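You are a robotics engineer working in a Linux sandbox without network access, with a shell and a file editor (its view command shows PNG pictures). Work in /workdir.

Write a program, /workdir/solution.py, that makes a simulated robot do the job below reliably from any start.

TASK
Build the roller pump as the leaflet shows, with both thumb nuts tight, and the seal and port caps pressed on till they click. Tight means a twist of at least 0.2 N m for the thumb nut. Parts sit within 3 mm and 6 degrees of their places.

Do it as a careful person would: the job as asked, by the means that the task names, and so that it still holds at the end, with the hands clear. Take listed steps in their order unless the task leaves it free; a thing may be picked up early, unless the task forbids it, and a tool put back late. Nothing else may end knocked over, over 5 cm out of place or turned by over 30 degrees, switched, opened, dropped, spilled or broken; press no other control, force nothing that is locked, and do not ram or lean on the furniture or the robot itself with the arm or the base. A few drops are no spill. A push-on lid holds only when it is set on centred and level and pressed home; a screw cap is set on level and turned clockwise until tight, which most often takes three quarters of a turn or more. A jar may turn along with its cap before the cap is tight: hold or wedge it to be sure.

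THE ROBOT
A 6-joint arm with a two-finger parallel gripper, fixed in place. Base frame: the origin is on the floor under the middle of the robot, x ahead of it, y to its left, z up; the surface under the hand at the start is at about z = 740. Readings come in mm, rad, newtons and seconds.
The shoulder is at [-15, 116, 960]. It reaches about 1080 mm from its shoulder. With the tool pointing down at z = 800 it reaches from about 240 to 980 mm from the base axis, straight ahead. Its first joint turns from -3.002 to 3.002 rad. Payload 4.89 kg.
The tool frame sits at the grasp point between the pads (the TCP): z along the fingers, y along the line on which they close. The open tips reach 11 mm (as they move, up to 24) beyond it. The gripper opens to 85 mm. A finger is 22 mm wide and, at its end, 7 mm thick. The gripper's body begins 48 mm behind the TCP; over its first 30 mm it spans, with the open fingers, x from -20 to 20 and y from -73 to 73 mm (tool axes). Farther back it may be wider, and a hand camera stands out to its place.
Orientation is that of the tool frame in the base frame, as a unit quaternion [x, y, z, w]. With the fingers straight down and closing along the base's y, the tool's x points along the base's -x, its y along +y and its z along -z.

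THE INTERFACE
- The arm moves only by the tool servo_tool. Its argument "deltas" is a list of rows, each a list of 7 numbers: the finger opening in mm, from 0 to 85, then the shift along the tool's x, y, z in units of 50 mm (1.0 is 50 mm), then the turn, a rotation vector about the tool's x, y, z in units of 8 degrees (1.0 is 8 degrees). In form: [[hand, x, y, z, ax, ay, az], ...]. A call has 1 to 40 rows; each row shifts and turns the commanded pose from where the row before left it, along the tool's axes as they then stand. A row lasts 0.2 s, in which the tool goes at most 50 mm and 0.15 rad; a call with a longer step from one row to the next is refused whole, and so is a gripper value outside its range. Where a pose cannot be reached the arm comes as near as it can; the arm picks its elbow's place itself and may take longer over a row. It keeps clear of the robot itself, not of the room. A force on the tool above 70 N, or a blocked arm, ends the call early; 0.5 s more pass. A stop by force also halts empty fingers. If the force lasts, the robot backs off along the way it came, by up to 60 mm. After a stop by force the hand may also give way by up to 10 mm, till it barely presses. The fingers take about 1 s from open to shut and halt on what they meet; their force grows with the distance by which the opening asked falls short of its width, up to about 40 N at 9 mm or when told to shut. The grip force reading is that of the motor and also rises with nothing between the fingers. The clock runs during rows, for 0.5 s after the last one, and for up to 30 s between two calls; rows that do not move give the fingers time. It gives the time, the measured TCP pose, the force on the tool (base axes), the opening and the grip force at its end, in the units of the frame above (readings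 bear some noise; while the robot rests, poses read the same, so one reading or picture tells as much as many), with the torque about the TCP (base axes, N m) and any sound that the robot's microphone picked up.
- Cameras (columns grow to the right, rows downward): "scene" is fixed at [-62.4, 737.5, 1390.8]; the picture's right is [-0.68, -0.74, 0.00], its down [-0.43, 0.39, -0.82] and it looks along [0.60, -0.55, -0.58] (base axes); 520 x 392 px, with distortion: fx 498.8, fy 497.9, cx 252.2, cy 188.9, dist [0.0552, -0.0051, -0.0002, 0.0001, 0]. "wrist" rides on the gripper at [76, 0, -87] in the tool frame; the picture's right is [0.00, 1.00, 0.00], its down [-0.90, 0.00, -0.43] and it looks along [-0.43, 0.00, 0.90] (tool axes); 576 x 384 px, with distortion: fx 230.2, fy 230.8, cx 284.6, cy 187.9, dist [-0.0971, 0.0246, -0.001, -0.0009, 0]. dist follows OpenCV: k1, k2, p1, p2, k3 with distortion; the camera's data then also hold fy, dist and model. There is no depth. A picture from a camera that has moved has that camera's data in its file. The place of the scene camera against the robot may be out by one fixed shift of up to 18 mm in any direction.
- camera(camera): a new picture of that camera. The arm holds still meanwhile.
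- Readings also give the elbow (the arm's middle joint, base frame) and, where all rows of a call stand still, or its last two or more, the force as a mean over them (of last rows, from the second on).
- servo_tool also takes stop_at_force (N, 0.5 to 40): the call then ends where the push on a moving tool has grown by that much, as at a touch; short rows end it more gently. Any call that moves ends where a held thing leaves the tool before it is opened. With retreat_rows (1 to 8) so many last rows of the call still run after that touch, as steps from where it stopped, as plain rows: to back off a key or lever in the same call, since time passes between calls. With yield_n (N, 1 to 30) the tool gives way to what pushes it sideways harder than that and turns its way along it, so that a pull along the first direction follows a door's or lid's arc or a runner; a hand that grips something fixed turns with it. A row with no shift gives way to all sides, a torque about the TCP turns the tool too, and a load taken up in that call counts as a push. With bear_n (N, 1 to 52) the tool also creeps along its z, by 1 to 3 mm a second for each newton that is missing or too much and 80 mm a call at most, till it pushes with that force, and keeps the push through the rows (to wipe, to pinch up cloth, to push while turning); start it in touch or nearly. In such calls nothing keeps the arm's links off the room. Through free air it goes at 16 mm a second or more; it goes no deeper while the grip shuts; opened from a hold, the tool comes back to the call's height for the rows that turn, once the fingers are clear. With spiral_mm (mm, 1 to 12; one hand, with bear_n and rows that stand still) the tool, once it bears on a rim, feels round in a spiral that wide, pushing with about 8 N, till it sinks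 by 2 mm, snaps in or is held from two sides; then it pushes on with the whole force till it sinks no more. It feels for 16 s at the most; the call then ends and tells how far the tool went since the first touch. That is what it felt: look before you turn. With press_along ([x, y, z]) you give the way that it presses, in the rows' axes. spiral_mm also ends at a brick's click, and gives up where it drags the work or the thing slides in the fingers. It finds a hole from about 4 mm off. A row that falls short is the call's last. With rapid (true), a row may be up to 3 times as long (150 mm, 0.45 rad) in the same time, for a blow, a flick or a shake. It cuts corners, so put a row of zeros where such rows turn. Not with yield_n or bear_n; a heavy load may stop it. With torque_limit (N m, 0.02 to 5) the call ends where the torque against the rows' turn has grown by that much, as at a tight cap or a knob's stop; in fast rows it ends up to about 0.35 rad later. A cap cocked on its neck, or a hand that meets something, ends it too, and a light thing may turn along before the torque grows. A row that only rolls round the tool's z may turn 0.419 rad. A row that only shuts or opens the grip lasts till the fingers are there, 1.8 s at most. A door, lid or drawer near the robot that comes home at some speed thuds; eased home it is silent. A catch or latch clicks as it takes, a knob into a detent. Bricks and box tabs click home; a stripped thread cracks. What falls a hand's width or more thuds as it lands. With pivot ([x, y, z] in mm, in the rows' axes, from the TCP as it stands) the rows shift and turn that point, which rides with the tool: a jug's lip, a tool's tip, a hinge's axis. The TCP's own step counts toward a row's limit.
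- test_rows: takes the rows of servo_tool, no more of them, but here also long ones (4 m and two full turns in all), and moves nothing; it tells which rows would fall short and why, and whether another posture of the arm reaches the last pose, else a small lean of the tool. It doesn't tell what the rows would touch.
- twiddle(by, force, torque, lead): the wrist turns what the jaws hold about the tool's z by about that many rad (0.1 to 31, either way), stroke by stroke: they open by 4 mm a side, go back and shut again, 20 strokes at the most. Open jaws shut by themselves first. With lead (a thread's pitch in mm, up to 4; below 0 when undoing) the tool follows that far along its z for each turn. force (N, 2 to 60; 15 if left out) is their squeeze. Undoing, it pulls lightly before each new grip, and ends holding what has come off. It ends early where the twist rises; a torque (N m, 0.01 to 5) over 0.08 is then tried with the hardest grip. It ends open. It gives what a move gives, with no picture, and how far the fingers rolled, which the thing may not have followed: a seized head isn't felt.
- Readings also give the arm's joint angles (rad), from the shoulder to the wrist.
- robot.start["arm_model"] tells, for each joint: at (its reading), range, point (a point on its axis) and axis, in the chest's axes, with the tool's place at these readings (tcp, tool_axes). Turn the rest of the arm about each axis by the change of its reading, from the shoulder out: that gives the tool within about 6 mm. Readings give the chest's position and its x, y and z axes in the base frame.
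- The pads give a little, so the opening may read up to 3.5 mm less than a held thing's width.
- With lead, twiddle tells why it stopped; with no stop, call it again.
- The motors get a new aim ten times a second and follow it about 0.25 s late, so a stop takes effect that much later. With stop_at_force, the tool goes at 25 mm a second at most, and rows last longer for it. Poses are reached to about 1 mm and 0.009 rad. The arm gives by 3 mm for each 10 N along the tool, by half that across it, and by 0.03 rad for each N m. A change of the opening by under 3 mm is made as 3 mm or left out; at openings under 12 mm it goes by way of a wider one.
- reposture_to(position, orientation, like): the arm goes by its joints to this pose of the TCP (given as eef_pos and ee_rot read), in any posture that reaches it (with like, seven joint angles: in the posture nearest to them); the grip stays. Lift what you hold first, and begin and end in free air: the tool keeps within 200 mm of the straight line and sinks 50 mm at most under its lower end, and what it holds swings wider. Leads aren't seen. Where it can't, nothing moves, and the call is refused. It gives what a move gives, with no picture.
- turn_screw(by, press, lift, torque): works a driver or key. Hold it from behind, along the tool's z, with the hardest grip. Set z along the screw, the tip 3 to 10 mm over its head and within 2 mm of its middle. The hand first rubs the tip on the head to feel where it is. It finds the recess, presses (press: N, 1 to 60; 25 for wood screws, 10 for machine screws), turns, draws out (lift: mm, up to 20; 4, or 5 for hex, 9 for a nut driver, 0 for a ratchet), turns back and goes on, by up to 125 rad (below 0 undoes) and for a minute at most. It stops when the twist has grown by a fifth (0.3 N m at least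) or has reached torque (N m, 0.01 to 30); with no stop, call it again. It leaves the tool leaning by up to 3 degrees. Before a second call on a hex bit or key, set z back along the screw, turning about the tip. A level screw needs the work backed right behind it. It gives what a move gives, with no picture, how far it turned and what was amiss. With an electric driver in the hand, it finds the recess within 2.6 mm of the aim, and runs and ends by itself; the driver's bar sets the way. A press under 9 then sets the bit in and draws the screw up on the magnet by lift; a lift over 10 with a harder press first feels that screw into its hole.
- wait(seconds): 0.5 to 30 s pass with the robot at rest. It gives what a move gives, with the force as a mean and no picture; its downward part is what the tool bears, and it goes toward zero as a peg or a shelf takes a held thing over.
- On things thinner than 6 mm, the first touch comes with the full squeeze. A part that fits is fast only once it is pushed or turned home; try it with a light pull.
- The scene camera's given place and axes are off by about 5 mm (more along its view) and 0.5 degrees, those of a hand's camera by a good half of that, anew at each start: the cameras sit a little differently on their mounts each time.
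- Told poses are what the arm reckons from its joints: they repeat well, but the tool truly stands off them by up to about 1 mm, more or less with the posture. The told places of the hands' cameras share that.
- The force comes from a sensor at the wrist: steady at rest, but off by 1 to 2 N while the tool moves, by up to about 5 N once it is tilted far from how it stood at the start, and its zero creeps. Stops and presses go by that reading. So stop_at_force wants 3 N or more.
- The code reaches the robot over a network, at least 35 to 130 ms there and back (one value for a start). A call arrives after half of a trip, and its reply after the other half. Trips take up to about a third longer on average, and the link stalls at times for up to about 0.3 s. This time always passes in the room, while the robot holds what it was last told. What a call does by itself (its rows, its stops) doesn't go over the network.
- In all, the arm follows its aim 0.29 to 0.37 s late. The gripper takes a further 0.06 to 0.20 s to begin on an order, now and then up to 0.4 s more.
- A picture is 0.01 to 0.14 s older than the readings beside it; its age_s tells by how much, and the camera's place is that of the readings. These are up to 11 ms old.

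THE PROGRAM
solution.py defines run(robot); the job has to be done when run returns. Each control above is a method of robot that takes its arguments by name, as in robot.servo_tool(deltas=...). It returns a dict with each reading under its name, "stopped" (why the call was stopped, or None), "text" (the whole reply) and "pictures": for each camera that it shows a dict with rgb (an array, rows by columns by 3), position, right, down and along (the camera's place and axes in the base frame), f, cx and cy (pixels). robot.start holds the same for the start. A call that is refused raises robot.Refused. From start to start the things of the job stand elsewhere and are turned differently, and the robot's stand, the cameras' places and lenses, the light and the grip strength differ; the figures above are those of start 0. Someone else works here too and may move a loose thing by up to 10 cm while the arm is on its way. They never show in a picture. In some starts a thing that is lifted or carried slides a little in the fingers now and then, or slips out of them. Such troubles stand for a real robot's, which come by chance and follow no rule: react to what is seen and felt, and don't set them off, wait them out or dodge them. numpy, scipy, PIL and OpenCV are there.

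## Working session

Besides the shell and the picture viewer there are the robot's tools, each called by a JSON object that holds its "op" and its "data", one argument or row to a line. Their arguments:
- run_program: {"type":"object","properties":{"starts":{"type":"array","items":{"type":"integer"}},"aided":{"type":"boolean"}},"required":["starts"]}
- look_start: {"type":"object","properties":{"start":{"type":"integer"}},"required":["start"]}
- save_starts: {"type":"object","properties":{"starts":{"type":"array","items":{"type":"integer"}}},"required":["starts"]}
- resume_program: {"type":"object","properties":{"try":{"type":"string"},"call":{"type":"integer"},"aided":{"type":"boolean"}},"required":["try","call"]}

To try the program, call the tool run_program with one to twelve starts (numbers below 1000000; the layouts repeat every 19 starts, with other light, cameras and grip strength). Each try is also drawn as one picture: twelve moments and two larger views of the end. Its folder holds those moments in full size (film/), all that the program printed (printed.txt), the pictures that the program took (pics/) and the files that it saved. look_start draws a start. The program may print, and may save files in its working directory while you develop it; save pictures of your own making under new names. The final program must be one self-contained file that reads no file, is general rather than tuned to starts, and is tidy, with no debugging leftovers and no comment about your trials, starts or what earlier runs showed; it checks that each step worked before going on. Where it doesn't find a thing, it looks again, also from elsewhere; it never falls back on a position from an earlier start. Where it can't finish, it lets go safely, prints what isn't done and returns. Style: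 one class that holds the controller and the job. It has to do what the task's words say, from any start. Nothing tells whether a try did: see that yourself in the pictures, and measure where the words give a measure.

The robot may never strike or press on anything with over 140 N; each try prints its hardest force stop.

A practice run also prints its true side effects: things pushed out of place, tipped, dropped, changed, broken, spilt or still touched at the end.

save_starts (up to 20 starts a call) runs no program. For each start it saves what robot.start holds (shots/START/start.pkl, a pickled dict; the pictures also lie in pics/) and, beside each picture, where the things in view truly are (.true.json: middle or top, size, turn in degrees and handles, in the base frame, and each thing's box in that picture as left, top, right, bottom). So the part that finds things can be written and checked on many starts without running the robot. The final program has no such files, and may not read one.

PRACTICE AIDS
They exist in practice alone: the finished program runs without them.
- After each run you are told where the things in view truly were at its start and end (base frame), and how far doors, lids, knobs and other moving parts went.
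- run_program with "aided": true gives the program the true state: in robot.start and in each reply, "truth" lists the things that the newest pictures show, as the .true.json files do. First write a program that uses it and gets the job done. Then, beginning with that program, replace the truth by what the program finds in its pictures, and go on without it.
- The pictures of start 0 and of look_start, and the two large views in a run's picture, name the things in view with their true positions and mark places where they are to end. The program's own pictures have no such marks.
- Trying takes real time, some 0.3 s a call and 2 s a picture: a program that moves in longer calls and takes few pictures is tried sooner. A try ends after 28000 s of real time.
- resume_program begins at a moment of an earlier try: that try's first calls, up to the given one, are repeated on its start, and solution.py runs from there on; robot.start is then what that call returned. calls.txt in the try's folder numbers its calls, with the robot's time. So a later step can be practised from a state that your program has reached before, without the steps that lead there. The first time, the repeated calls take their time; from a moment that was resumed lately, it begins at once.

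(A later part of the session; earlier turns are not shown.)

View /workdir/v/a.png

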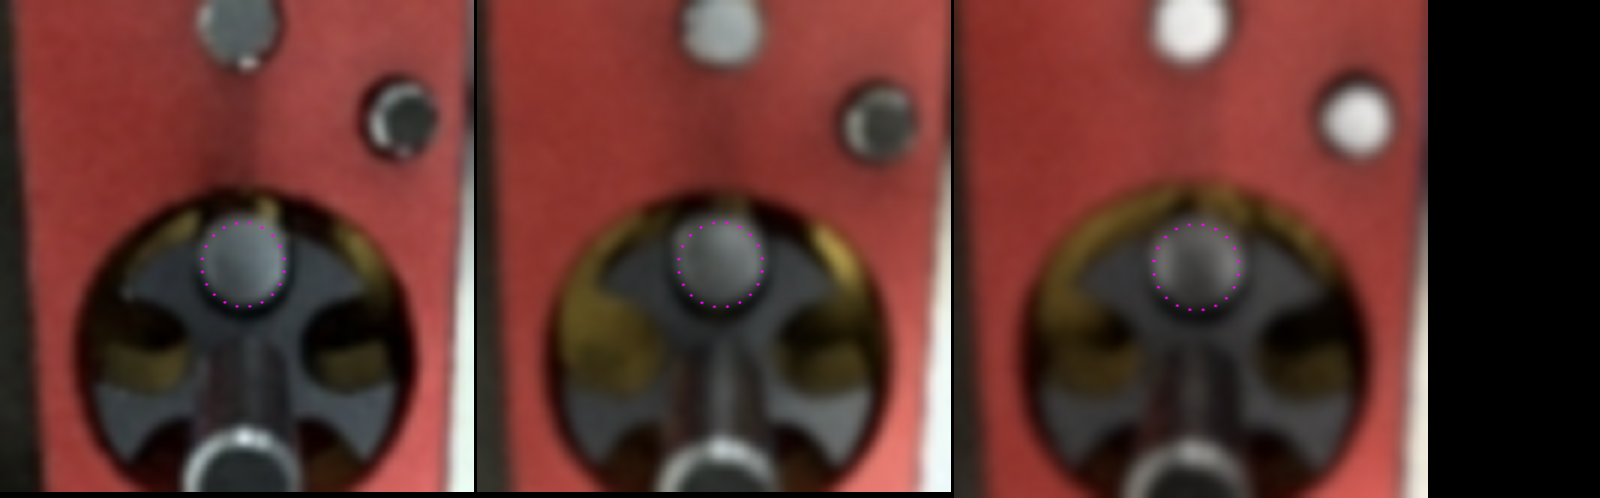

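```bash
cd /workdir && ls && wc -l src/*.py && cat src/a_geometry.py
```

```text
build.py
cache
cal0.npy
cam.py
data.py
dev.py
fit.py
lg.sh
lib.py
lookp.py
m1.py
m2.py
m3.py
m4.py
m5.py
p1.py
p2.py
pb.py
pics
plan.py
runs
sh.py
shots
show_truth.py
solution.py
src
start0
t1.py
t2.py
t3.py
t4.py
t5.py
t6.py
t7.py
t8.py
truth.pkl
v
x.py
  303 src/a_geometry.py
  296 src/b_vision.py
  696 src/c_robot.py
   97 src/d_dev.py
 1392 total
"""Builds the roller pump of the leaflet, guided by the wrist camera and the force sensor.

Lengths are in mm, angles in rad. A pose is a 4 x 4 matrix. A thing is a kind (its shape and
colour) with a pose, whose origin lies in the middle of its foot.
"""
import re
from functools import lru_cache
from itertools import product
from types import SimpleNamespace as Record

import cv2
import numpy as np
from scipy.spatial.transform import Rotation

TURN = 2 * np.pi
UP = np.array([0.0, 0.0, 1.0])


# ---------------------------------------------------------------- poses

def shifted(x=0.0, y=0.0, z=0.0):
    pose = np.eye(4)
    pose[:3, 3] = x, y, z
    return pose


def turned(x=0.0, y=0.0, z=0.0):
    pose = np.eye(4)
    pose[:3, :3] = cv2.Rodrigues(np.array([x, y, z], float))[0]
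    return pose


def inverse(pose):
    return np.linalg.inv(pose)


def carry(pose, points):
    return np.asarray(points) @ pose[:3, :3].T + pose[:3, 3]


def rotation_of(pose):
    return Rotation.from_matrix(pose[:3, :3]).as_rotvec()


def yaw_of(pose):
    return np.arctan2(pose[1, 0], pose[0, 0])


def wrapped(angle, period=TURN):
    return (angle + period / 2) % period - period / 2


def pose_of(reading):
    pose = shifted(*reading["eef_pos"])
    pose[:3, :3] = Rotation.from_quat(reading["ee_rot"]).as_matrix()
    return pose


def length(vectors):
    return np.linalg.norm(vectors, axis=-1)


def apart(first, second):
    """Level distance between two poses."""
    return length(first[:2, 3] - second[:2, 3])


DOWN = turned(y=np.pi)


# ---------------------------------------------------------------- shapes

def box(long, wide, low, high, x=0.0, y=0.0):
    """A solid: its middle, its half sizes and whether it is round."""
    return [x, y, (low + high) / 2, long / 2, wide / 2, (high - low) / 2, 0]


def rod(radius, low, high, x=0.0, y=0.0):
    return [x, y, (low + high) / 2, radius, radius, (high - low) / 2, 1]


def line(start, end):
    """An edge: rows of a point and the direction of the edge there."""
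    start, span = np.array(start, float), np.subtract(end, start)
    count = int(np.clip(length(span) / 2, 3, 30))
    points = start + span * (np.arange(count)[:, None] + 0.5) / count
    return np.hstack([points, np.tile(span / length(span), (count, 1))])


def arc(radius, z, x=0.0, y=0.0, middle=0.0, span=TURN):
    count = int(np.clip(radius * span / 1.6, 5, 48))
    angle = middle + span * ((np.arange(count) + 0.5) / count - 0.5)
    cos, sin = np.cos(angle), np.sin(angle)
    return np.c_[x + radius * cos, y + radius * sin, z + 0 * cos, -sin, cos, 0 * cos]


def oblong(long, wide, z):
    corners = [(x * long / 2, y * wide / 2, z) for x, y in ((1, 1), (-1, 1), (-1, -1), (1, -1))]
    return np.vstack([line(corners[i - 1], corners[i]) for i in range(4)])


def star(z):
    """The outline of the rotor's five pockets and five arms."""
    fifth = np.vstack([arc(6.3, z, x=14, middle=np.pi, span=np.pi),
                       line((14, 6.3, z), (18.9, 6.3, z)), line((14, -6.3, z), (18.9, -6.3, z)),
                       arc(19.9, z, middle=TURN / 10, span=0.6)])
    turns = [turned(z=TURN * i / 5) for i in range(5)]
    return np.vstack([np.hstack([carry(t, fifth[:, :3]), carry(t, fifth[:, 3:])]) for t in turns])


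def solid_distance(solids, points):
    """Signed distance from each point to the nearest of the solids."""
    offset = np.abs(points[:, None] - solids[:, :3])
    beyond = offset - solids[:, 3:6]
    is_round = solids[:, 6] > 0
    beyond[:, is_round, 0] = length(offset[:, is_round, :2]) - solids[is_round, 3]
    beyond[:, is_round, 1] = -np.inf
    return (length(np.maximum(beyond, 0)) + np.minimum(beyond.max(2), 0)).min(1)


def solid_between(solids, points, eye, margin):
    """Whether one of the solids, grown by the margin, lies between each point and the eye."""
    start, ray = points[:, None] - solids[:, :3], (eye - points)[:, None] + 1e-9
    half = solids[:, 3:6] + margin
    near, far = (-half - start) / ray, (half - start) / ray
    enter, leave = np.minimum(near, far).max(2).clip(0), np.maximum(near, far).min(2).clip(None, 1)
    closest = -(start[..., :2] * ray[..., :2]).sum(2) / (ray[..., :2] ** 2).sum(2)
    closest = np.minimum(np.maximum(closest, enter), leave)
    inside = length(start[..., :2] + closest[..., None] * ray[..., :2]) < half[:, 0]
    return ((enter < leave) & (inside | (solids[:, 6] == 0))).any(1)


def skin(solids, spacing):
    """Points all over the surfaces of the solids."""
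    parts = []
    for solid in solids:
        axes = [np.linspace(-1, 1, int(2 * half / spacing) + 2) for half in solid[3:6]]
        cube = np.stack(np.meshgrid(*axes), -1).reshape(-1, 3)
        cube = cube[np.abs(cube).max(1) == 1]
        if solid[6]:
            cube[:, :2] *= (np.abs(cube[:, :2]).max(1) / (length(cube[:, :2]) + 1e-9))[:, None]
        parts.append(solid[:3] + cube * solid[3:6])
    return np.vstack(parts)


def distance(things, points, within=25):
    """Signed distance from each point to the nearest of the things, as far as it is within so much."""
    result, low, high = np.full(len(points), 99.0), points.min(0), points.max(0)
    for thing in things:
        origin, radius = thing.pose[:3, 3], thing.kind.reach + within
        if length(origin.clip(low, high) - origin) < radius:
            near = length(points - origin) < radius
            local = carry(inverse(thing.pose), points[near])
            result[near] = np.minimum(result[near], solid_distance(thing.kind.solids, local))
    return result


# ---------------------------------------------------------------- the things of the job

def kind(name, solids, edges=(), face=None, colour=None, fold=0, tops=(), count=1, grip=None,
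         rests=("upright",)):
    """face: height of the face by whose edges it is found. fold: order of its symmetry, 0 if it
    is round. tops: (height, length, width) of the faces on which other things can stand.
    grip: its width between the pads and the heights for the finger tips, the best first."""
    solids = np.array(solids, float)
    spots = skin(solids[:1] - [0, 0, 0, 0.5, 0.5, 0.5, 0], max(3.0, solids[0, 3:6].max() / 8))
    return Record(name=name, solids=solids, edges=np.vstack(edges or [np.zeros((0, 6))]), face=face,
                  colour=colour, fold=fold, tops=tops, count=count, grip=grip, rests=rests, spots=spots,
                  height=(solids[:, 2] + solids[:, 5]).max(),
                  reach=length(np.abs(solids[:, :3]) + solids[:, 3:6]).max())


STUDS = ((44, 0), (-44, 0))
DOWELS = ((33, -19), (-33, -19))
PORTS = ((84, 0), (-84, 0))
BODY_TOP, STUD_TOP, PORT_TOP, TRAY_POCKET = 38.0, 96.0, 60.4, 8.0
ROLLS = ("upright", "lying")
TUMBLES = ("upright", "lying", "inverted")


def plate(name, thick, colour, holes, tips, boss=()):
    edges = [oblong(109.5, 54.3, thick), *holes, *(arc(4.6, thick, *at) for at in STUDS + DOWELS)]
    return kind(name, [box(110, 55, 0, thick), *boss], edges, thick, colour, fold=1,
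                tops=[(thick, 110, 55)], grip=(55, tips))


BODY = kind("pump body",
            [box(204, 64, 8, BODY_TOP), box(250, 96, 0, 8),
             *(rod(3.8, BODY_TOP, STUD_TOP, *at) for at in STUDS),
             *(rod(12, BODY_TOP, 45, *at) for at in PORTS),
             *(rod(7, 45, PORT_TOP, *at) for at in PORTS),
             *(rod(7.5, 8, 13, x, y) for x in (-114, 114) for y in (-37, 37))],
            [oblong(203.75, 63.55, BODY_TOP), arc(10.6, BODY_TOP),
             *(arc(4.46, BODY_TOP, *at) for at in DOWELS),
             *(arc(3.06, STUD_TOP, *at) for at in STUDS),
             *(arc(5.85, PORT_TOP, *at) for at in PORTS)],
            BODY_TOP, "blue", fold=1, tops=[(8, 250, 96), (BODY_TOP, 204, 64)])
TRAY = kind("parts board", [box(220, 148, 0, 20)], [oblong(220, 148, 20)], 20, "white", fold=2,
            tops=[(20, 220, 148)])
STAND = kind("plate rest", [box(230, 72, 0, 6), box(192, 40, 6, 14)], [oblong(230, 72, 6)], 6,
             "white", fold=2, tops=[(14, 230, 72), (6, 230, 72)])
LEAFLET = kind("leaflet", [box(425, 4, 0, 300), box(425, 260, 0, 300, y=134)],
               [line((-212, 0, 0), (212, 0, 0)), *(line((x, 0, 0), (x, 0, 150)) for x in (-212, 212))],
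               0, "white", fold=1, rests=("leaning",))
DOWEL = kind("dowel", [rod(4, 0, 50)], [arc(3.3, 50), arc(3.3, 0)], 50, "grey", count=2,
             grip=(8, (33, 37)), rests=ROLLS)
BUSHING = kind("bushing", [rod(10, 0, 14)], [arc(r, z) for r in (9.6, 6.3) for z in (0, 14)], 14,
               "bronze", grip=(20, (6, 8)), rests=ROLLS)
WEAR_PLATE = plate("wear plate", 4, "brass", [arc(6.9, 4)], (-0.5, 1))
CAM_RING = plate("cam ring", 24, "red", [arc(22.7, 24, x=2)], (10, 15))
ROTOR = kind("rotor", [rod(19.9, 16, 40), rod(6, 40, 84), rod(6, 0, 16)],
             [star(40), star(16), arc(5.2, 84), arc(5.2, 0)], 40, "dark", fold=5,
             grip=(12, (62, 68)), rests=ROLLS)
ROLLER = kind("roller", [rod(6, 0, 24)], [arc(5.3, 24), arc(5.3, 0)], 24, "grey", count=5,
              grip=(12, (13, 16)), rests=ROLLS)
COVER = plate("cover", 12, "grey", [arc(7.5, 12), arc(16, 15.3)], (3, 6), [rod(16, 12, 15.5)])
WASHER = kind("washer", [rod(11, 0, 4)], [arc(r, z) for r in (11, 4.4) for z in (0, 4)], 4, "dark",
              count=2, grip=(22, (-0.5, 1)))
NUT = kind("thumb nut", [rod(13.4, 5, 15), rod(8, 0, 5)],
           [arc(13.3, 15), arc(4.3, 15), arc(13.3, 5), arc(8, 0), arc(4.3, 0)], 15, "brass", count=2,
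           grip=(27, (6, 9)), rests=TUMBLES)
SEAL = kind("seal", [rod(12.8, 0, 13)], [arc(r, z) for r in (12.65, 5.8) for z in (0, 12.5)], 12.5,
            "green", grip=(26, (5, 7)), rests=ROLLS)
CAP = kind("port cap", [rod(10, 0, 18)], [arc(9.9, 18), arc(9.9, 0), arc(7.5, 0)], 18, "yellow", count=2,
           grip=(20, (8, 11)), rests=TUMBLES)
PARTS = (CAM_RING, COVER, WEAR_PLATE, ROTOR, NUT, SEAL, CAP, BUSHING, WASHER, DOWEL, ROLLER)


def rest_pose(shape, rest):
    """The pose in which the kind rests on a level face at the origin."""
    if rest == "lying":
        middle = shape.solids[0]
        return shifted(-middle[2], 0, middle[3] * (0.95 if shape.fold else 1)) @ turned(y=TURN / 4)
    if rest == "inverted":
        return shifted(z=shape.height) @ DOWN
    return turned(x=-0.5) if rest == "leaning" else np.eye(4)


# ---------------------------------------------------------------- the hand and the arm

CAMERA_AT, CAMERA_AXIS = np.array([76.0, 0.0, -87.0]), np.array([-0.43, 0.0, 0.90])
UPPER_ARM, FOREARM, WRIST_SIDE, WRIST_LINK, WRIST_TO_TCP = 425.0, 392.0, 134.0, 100.0, 242.0


def tip_reach(opening):
    """How far the finger tips stand out beyond the TCP."""
    return float(np.interp(opening, [20, 27, 40, 55, 70, 85], [24.4, 24.2, 22.6, 20.2, 16.5, 11.0]))


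def tips_at(point, yaw, lean, offset, opening):
    """The tool's pose with the finger tips at the point, which lies this far toward the camera from their
    middle. The fingers close across the yaw and point down, leaning ahead along it."""
    return shifted(*point) @ turned(z=yaw) @ turned(y=-lean) @ DOWN @ shifted(-offset, 0, -tip_reach(opening))


def hand_solids(opening):
    """Two pads, two finger backs, two linkages, then what lies behind the fingers."""
    tip, half = tip_reach(opening), opening / 2
    layers = ((22, 0, 7, tip - 37, tip), (22, 7, 12, tip - 40, tip - 11), (36, 3, 32, -50, tip - 39))
    fingers = [box(long, outer - inner, low, high, y=side * (half + (inner + outer) / 2))
               for long, inner, outer, low, high in layers for side in (-1, 1)]
    return np.array(fingers + [box(40, 124 + opening / 3.5, -80, -48), rod(44, -190, -80),
                               box(34, 50, -135, -70, x=-54), box(56, 44, -112, -72, x=67)], float)


@lru_cache
def hand_kind(opening):
    solids = hand_solids(opening)
    shape = kind("hand", solids[:7])
    shape.points = np.vstack([skin(solids[:4], 4), skin(solids[4:6], 7), skin(solids[6:], 14)])
    return shape


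def posture(shoulder, pose):
    """How the arm stands to reach the pose: its first and last joints, its stretch and its links."""
    wrist = pose[:3, 3] - WRIST_TO_TCP * pose[:3, 2] - shoulder
    pan = np.arctan2(wrist[1], wrist[0]) - np.arcsin(min(1.0, WRIST_SIDE / length(wrist[:2])))
    side = np.array([-np.sin(pan), np.cos(pan), 0.0])
    link = np.cross(pose[:3, 2], side)
    link /= length(link)
    unrolled = pose.copy()
    unrolled[:3, 0], unrolled[:3, 1] = -link, np.cross(link, pose[:3, 2])
    bend = wrist - WRIST_LINK * link
    end = bend - WRIST_SIDE * side
    span = length(end)
    along = (UPPER_ARM ** 2 - FOREARM ** 2 + span ** 2) / (2 * span)
    across = np.sqrt(max(UPPER_ARM ** 2 - along ** 2, 0.0))
    elbow = (along * end + across * np.cross(end, side)) / span
    roll = np.arctan2(*(pose[:3, 0] @ unrolled[:3, 1::-1]))
    return Record(pan=pan, roll=roll, unrolled=unrolled, span=span,
                  reachable=230 < span < UPPER_ARM + FOREARM - 10 and abs(roll) < 2.95,
                  links=shoulder + np.linspace([wrist, bend, end], [bend, end, elbow], 6).reshape(-1, 3))


def between(shoulder, start, goal, shares):
    """Poses on the straight way from start to goal, on which the last joint turns evenly."""
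    first, last = posture(shoulder, start).roll, posture(shoulder, goal).roll
    poses = []
    for share in shares:
        pose = start + share * (goal - start)
        pose[:3, 2] /= length(pose[:3, 2])
        poses.append(posture(shoulder, pose).unrolled @ turned(z=first + share * (last - first)))
    return poses
```

```bash
cd /workdir && cat src/b_vision.py
```

```text
# ---------------------------------------------------------------- pictures

SURE, LIKELY, FAINT = 0.62, 0.44, 0.27  # shares of a thing's edges that show in the pictures
VIVID = 2  # tints bear less grain than brightness, so their edges count for so much more
TINTS = {  # ranges of log(red / green), log(green / blue) and log(green), each against the table's
    "blue": ((-1, -0.03), (-1, -0.1), (-2, 1)), "white": ((-0.2, 0.25), (-0.25, 0.2), (0.15, 2)),
    "grey": ((-0.25, 0.25), (-0.3, 0.22), (-2, 2)), "dark": ((-0.2, 0.2), (-0.2, 0.2), (-4, 0.2)),
    "red": ((0.45, 2), (-0.3, 0.4), (-3, 1)), "green": ((-2, -0.12), (-0.1, 1), (-2, 1)),
    "bronze": ((0.14, 0.8), (0.12, 0.8), (-2, 1)), "brass": ((-0.05, 0.45), (0.1, 1.2), (-2, 2)),
    "yellow": ((-0.05, 0.4), (0.4, 2.5), (-0.6, 2))}


def make_view(picture, tool, opening, mount):
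    """A wrist picture with the camera's pose, corrected by the pose of its mount."""
    left, _, right = np.linalg.svd(np.array([picture[axis] for axis in ("right", "down", "along")]).T)
    told = shifted(*picture["position"])
    told[:3, :3] = left @ right
    rgb = cv2.GaussianBlur(np.asarray(picture["rgb"], np.float32), (0, 0), 0.6)
    grey = rgb.mean(2, keepdims=True)
    return Record(told=told, pose=told @ mount, image=rgb, vivid=grey + VIVID * (rgb - grey),
                  size=np.array(rgb.shape[1::-1]), focus=np.array([picture["f"], picture["fy"]]),
                  centre=np.array([picture["cx"], picture["cy"]]), dist=picture["dist"],
                  hand=Record(kind=hand_kind(round(opening)), pose=tool), free=None)


def project(view, points):
    """Pixels of the points; those out of the lens's field land far outside the picture."""
    local = carry(inverse(view.pose), points)
    x, y = (local[..., i] / np.maximum(local[..., 2], 1e-3) for i in (0, 1))
    k1, k2, p1, p2, k3 = view.dist
    r2 = x * x + y * y
    bulge = np.where(r2 < 4, 1 + r2 * (k1 + r2 * (k2 + r2 * k3)), 9)
    x, y = (x * bulge + 2 * p1 * x * y + p2 * (r2 + 2 * x * x),
            y * bulge + 2 * p2 * x * y + p1 * (r2 + 2 * y * y))
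    return (np.stack([x, y], -1) * view.focus + view.centre).clip(-1e4, 1e4)


def sample(image, pixels):
    return cv2.remap(image, pixels.astype(np.float32), None, cv2.INTER_LINEAR)


def visible(view, points, things, own=None):
    """Which points the view shows, hidden neither by the hand nor by the things."""
    pixels, eye = project(view, points), view.pose[:3, 3]
    seen = ((pixels > 4) & (pixels < view.size - 5)).all(1)
    for thing in [view.hand, *things]:
        back = inverse(thing.pose)
        if seen.any() and (thing is view.hand or
                           length(thing.pose[:3, 3] - points[seen]).min() < thing.kind.reach + 120):
            seen[seen] = ~solid_between(thing.kind.solids, carry(back, points[seen]), carry(back, eye),
                                        -1.0 if thing is own else 0.5 if thing is view.hand else -0.6)
    return seen


def free_pixels(view):
    """A picture that is 1 where the hand doesn't hide the scene."""
    if view.free is None:
        view.free = np.zeros(view.size[::-1], np.float32)
        view.free[3:-3, 3:-3] = 1
        for solid in view.hand.kind.solids:
            corners = project(view, carry(view.hand.pose, skin([solid], 20)))
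            hull = cv2.convexHull(corners[(np.abs(corners) < 1200).all(1)].astype(np.int32))
            cv2.fillConvexPoly(view.free, hull, 0)
        view.free = cv2.erode(view.free, np.ones((7, 7)))
    return view.free


def outline(thing, eye):
    """Points and directions of the thing's edges, with the flanks of its rods as the eye sees them.

    The flanks of a lying steel rod mirror the table; what shows is the band that mirrors the room."""
    edges = [thing.kind.edges]
    local, up = carry(inverse(thing.pose), eye), thing.pose[2, :3]
    for x, y, z, radius, _, half, is_round in thing.kind.solids:
        sight = complex(local[0] - x, local[1] - y)
        steel = radius <= 6 and thing.kind is not BODY
        if is_round and (steel or not thing.kind.fold) and half > 3 and abs(sight) > 2 * radius:
            middle, spread = np.angle(sight), np.arccos(radius / abs(sight))
            if steel and abs(up[2]) < 0.3:
                middle, spread = np.angle(sight / abs(sight) + complex(*up[:2])), 0.75
            for angle in (middle - spread, middle + spread):
                at = x + radius * np.cos(angle), y + radius * np.sin(angle)
                edges.append(line((*at, z - half + 1), (*at, z + half - 1)))
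    edges = np.vstack(edges)
    return carry(thing.pose, edges[:, :3]), edges[:, 3:] @ thing.pose[:3, :3].T


def match_edges(view, thing, others, reach):
    """Looks across each visible edge of the thing, as far as reach pixels, for an edge in the picture.

    Gives the points, the pixels by which each is off, the edge's strength from 0 to 1, how the
    pixel moves with the point, and how much of the edge each point stands for."""
    points, directions = outline(thing, view.pose[:3, 3])
    seen = visible(view, points, [thing, *others], thing)
    if not seen.any():
        return np.zeros((0, 9))
    points, pixels = points[seen], project(view, points[seen])
    along = project(view, points + 0.1 * directions[seen]) - pixels
    scale = length(along) * 10
    along /= length(along)[:, None] + 1e-9
    across = along[:, ::-1] * [1, -1]
    steps = np.arange(-reach - 1, reach + 1.01, 0.25)
    track = pixels[:, None] + steps[:, None] * across[:, None]
    before, profile, after = (sample(view.vivid, track + k * along[:, None]) for k in (-0.8, 0, 0.8))
    profile = (before + profile + after) / 3
    slope = length(profile[:, 4:] - profile[:, :-4])
    askew = length(after - before)[:, 2:-2] / 1.6
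    steps = steps[2:-2]
    peaks = slope * (slope >= np.roll(slope, 1, 1)) * (slope >= np.roll(slope, -1, 1)) * (askew < 0.7 * slope)
    peaks[:, :2] = peaks[:, -2:] = 0
    best = (np.sqrt(peaks) * np.exp(-0.5 * (steps / reach) ** 2)).argmax(1).clip(2, len(steps) - 3)
    rows = np.arange(len(points))
    low, top, high = (slope[rows, best + k] for k in (-2, 0, 2))
    off = steps[best] + 0.5 * np.clip(0.5 * (low - high) / np.minimum(low - 2 * top + high, -1e-6), -1, 1)
    pull = np.stack([((project(view, points + 0.1 * axis) - pixels) * across).sum(1) * 10
                     for axis in np.eye(3)], 1)
    return np.c_[points, off, np.clip((peaks[rows, best] - 3) / 9, 0, 1), pull, scale]


def fit(views, thing, others, slack, frame=None, reaches=(4, 2.5, 1.5), mount_slack=None):
    """Moves the thing till its edges lie on those in the pictures; gives the share that then do.

    slack says how far it may be off: three shifts and three turns, in the frame (by default the
    thing's place with the base's axes). With mount_slack the camera's mount is fitted too."""
    frame = shifted(*thing.pose[:3, 3]) if frame is None else frame
    slack = np.r_[slack, [0] * 6 if mount_slack is None else mount_slack] + 1e-6
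    moved = np.zeros(12)
    for reach in reaches:
        matches = [match_edges(view, thing, others, reach) for view in views]
        levers = []
        for view, match in zip(views, matches):
            for pose, sign in ((frame, 1), (view.pose, -1)):
                pull = sign * match[:, 5:8] @ pose[:3, :3]
                levers.append(np.hstack([pull, np.cross(carry(inverse(pose), match[:, :3]), pull)]))
        levers = np.hstack([np.vstack(levers[::2]), np.vstack(levers[1::2])])
        matches = np.vstack(matches)
        off, strength = matches[:, 3], matches[:, 4]
        if len(off) < 8:
            return 0.0
        step = np.zeros(12)
        for _ in range(6):
            weight = strength / (1 + ((off - levers @ step) / (0.3 * reach)) ** 2)
            step = np.linalg.solve(levers.T @ (weight[:, None] * levers) + np.diag(slack ** -2.0),
                                   levers.T @ (weight * off) - moved / slack ** 2)
        moved += step
        thing.pose = frame @ shifted(*step[:3]) @ turned(*step[3:6]) @ inverse(frame) @ thing.pose
        if mount_slack is not None:
            for view in views:
                view.pose = view.pose @ shifted(*step[6:9]) @ turned(*step[9:])
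    hits = strength * (np.abs(off - levers @ step) < 1.0)
    normals = matches[:, 5:7] / (length(matches[:, 5:7]) + 1e-9)[:, None] * np.sqrt(matches[:, 8:])
    shown, expected = normals.T @ (hits[:, None] * normals), normals.T @ normals + np.eye(2)
    return np.sqrt(max(np.linalg.det(shown), 0) / np.linalg.det(expected))


def colours(views, points, things, own=None):
    """The colours that the views show at the points."""
    found = [np.zeros((0, 3))]
    for view in views:
        seen = visible(view, points, things, own)
        if seen.any():
            found.append(sample(view.image, project(view, points[seen])[None])[0])
    return np.vstack(found)


def has_colour(views, thing, others, table_colour):
    """Whether the thing has its kind's tint against the table, glare aside."""
    found = colours(views, carry(thing.pose, thing.kind.spots), [thing, *others], thing)
    if (found.max(1) < 245).sum() > 0.15 * len(found):
        found = found[found.max(1) < 245]
    if len(found) < 5:
        return False
    red, green, blue = np.log((found + 4) / (table_colour + 4)).T
    tint = np.median([red - green, green - blue, green], axis=1)
    return all(low < value < high for value, (low, high) in zip(tint, TINTS[thing.kind.colour]))


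def edge_field(views, low, shape, cell, z):
    """The direction of the edges on which the views agree in a level plane, as doubled angles."""
    total, weights = np.zeros(shape, np.complex64), np.zeros(shape, np.float32)
    for view in views:
        eye = view.pose[:3, 3]
        height = eye[2] - z
        centre = eye[:2] + 0.5 * height * view.pose[:2, 2]
        first, last = (np.clip((centre + k * 1.3 * height - low) / cell, 0, shape).astype(int) for k in (-1, 1))
        if (last - first < 8).any():
            continue
        x, y = np.meshgrid(*(low[i] + cell * np.arange(first[i], last[i]) for i in (0, 1)), indexing="ij")
        pixels = project(view, np.stack([x, y, z + 0 * x], -1))
        flat = cv2.GaussianBlur(sample(view.vivid, pixels), (0, 0), 0.5)
        slope = (cv2.Sobel(flat, -1, 0, 1) + 1j * cv2.Sobel(flat, -1, 1, 0)) / 8
        direction = (slope ** 2).sum(2) / ((np.abs(slope) ** 2).sum(2) + 3.5 ** 2)
        weight = sample(free_pixels(view), pixels) * (
            1e4 / ((x - eye[0]) ** 2 + (y - eye[1]) ** 2 + height ** 2)) ** 3
        window = np.s_[first[0]:last[0], first[1]:last[1]]
        total[window] += weight * direction
        weights[window] += weight
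    return total / (weights + 1e-6)


def scan(views, shape, rest, centre, half, floor):
    """Poses, the likeliest first, in which the kind may rest on a level face."""
    resting = rest_pose(shape, rest)
    level = {"lying": resting[2, 3] + 3, "inverted": shape.height}.get(rest, shape.face)
    points, directions = outline(Record(kind=shape, pose=resting), 1e4 * UP)
    near = (np.abs(points[:, 2] - level) < (4.5 if rest == "lying" else 1)) & (length(directions[:, :2]) > 0.6)
    points, directions = points[near, :2] @ [1, 1j], directions[near, :2] @ [1, 1j]
    radius = np.abs(points).max()
    cell = 1.0 if radius < 25 else 1.5 if radius < 70 else 2.5
    margin = int(radius / cell) + 3
    low = centre - half - margin * cell
    size = tuple(2 * (np.asarray(half) / cell + margin).astype(int) + 1)
    field = edge_field(views, low, size, cell, floor + level)
    padded = [cv2.getOptimalDFTSize(n) for n in size]
    spectrum = cv2.dft(np.pad(np.dstack([field.real, field.imag]),
                              [(0, padded[0] - size[0]), (0, padded[1] - size[1]), (0, 0)]))
    fold = shape.fold if rest != "lying" else 1 if shape.fold else 2
    first, span = (-2.3, 1.5) if rest == "leaning" else (0.0, TURN / fold if fold else 0.0)
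    yaws = first + np.linspace(0, span, int(span * radius / cell / 2) + 1, False)
    inner = np.s_[margin:size[0] - margin, margin:size[1] - margin]
    best, best_yaw = np.zeros(field[inner].shape), np.zeros(field[inner].shape)
    for yaw in yaws:
        at, doubled = points * np.exp(1j * yaw) / cell, -np.exp(2j * (np.angle(directions) + yaw))
        pattern = np.zeros((*padded, 2), np.float32)
        np.add.at(pattern, (np.rint(at.real).astype(int), np.rint(at.imag).astype(int)),
                  np.c_[doubled.real, doubled.imag] / len(at))
        score = cv2.idft(cv2.mulSpectrums(spectrum, cv2.dft(pattern), 0, conjB=True),
                         flags=cv2.DFT_SCALE)[inner][..., 0]
        best_yaw[score > best] = yaw
        best = np.maximum(best, score)
    window = np.ones((2 * int(3 + radius / cell / 4) + 1,) * 2)
    rows, columns = np.nonzero((best > 0.25) & (best >= cv2.dilate(best, window)))
    order = np.argsort(-best[rows, columns])[:200]
    return [shifted(*(low + cell * np.array([i + margin, j + margin])), floor)
            @ turned(z=best_yaw[i, j]) @ resting for i, j in zip(rows[order], columns[order])]


def middle_of(thing):
    return carry(thing.pose, thing.kind.solids[0, :3])


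def judge(views, thing, others, table_colour, slack=2.0):
    """Fits a resting thing to the views that show it best; gives how sure it is that it is there."""
    spots, middle = carry(thing.pose, thing.kind.spots), middle_of(thing)
    views = sorted(views, key=lambda view: length(view.pose[:3, 3] - middle))[:7]
    views = [view for view in views if visible(view, spots, others).mean() > 0.3][:3]
    if not views:
        return 0.0
    share = fit(views, thing, others, [slack, slack, 0, 0, 0, 0.1], shifted(*middle),
                (2.5, 1.5, 1.5) if slack < 3 else (6, 4, 2.5, 1.5))
    return share * has_colour(views, thing, others, table_colour)


def floors(shape, things, table):
    """The level faces on which the kind may rest: the table, then the tops of the things."""
    yield None, table, None
    for thing in things:
        for height, *size in thing.kind.tops if thing.pose[2, 2] > 0.99 else ():
            yield thing, thing.pose[2, 3] + height, np.array(size) / 2
        if thing.kind is TRAY and shape is DOWEL:
            yield thing, thing.pose[2, 3] + TRAY_POCKET, np.array([100, 64])


def overlap(thing, others):
    """How deep the thing and the others would reach into each other."""
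    return -distance(others, carry(thing.pose, np.vstack([thing.kind.spots, thing.kind.solids[:, :3]]))).min()


def detect(views, shape, wanted, known, region, table, table_colour):
    """What may be things of a kind in the region (its corners), clear of the known ones; the surest first.
    The search ends when as many as wanted are sure."""
    found = []
    for rest, (support, z, size) in product(shape.rests, list(floors(shape, known, table))):
        low, high = region
        if support is not None:
            extent = np.abs(support.pose[:2, :2]) @ size
            low, high = np.maximum(low, support.pose[:2, 3] - extent), np.minimum(high, support.pose[:2, 3] + extent)
        if (high <= low).any() or sum(thing.share > SURE for thing in found) >= wanted:
            continue
        in_pocket = support is not None and support.kind is TRAY and z < support.pose[2, 3] + TRAY.height - 1
        others = [thing for thing in known if not (in_pocket and thing is support)]
        tries = wanted + 8
        for pose in scan(views, shape, rest, (low + high) / 2, (high - low) / 2, z):
            thing = Record(kind=shape, pose=pose, rest=rest, share=0.0)
            on_it = support is None or (np.abs(carry(inverse(support.pose), middle_of(thing))[:2]) < size).all()
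            if tries and on_it and overlap(thing, others) < 1.5:
                tries -= 1
                thing.share = judge(views, thing, known, table_colour)
                found.append(thing)
    best = []
    for thing in sorted(found, key=lambda thing: -thing.share):
        if thing.share > FAINT and overlap(thing, best) < 0.5:
            best.append(thing)
    return best
```

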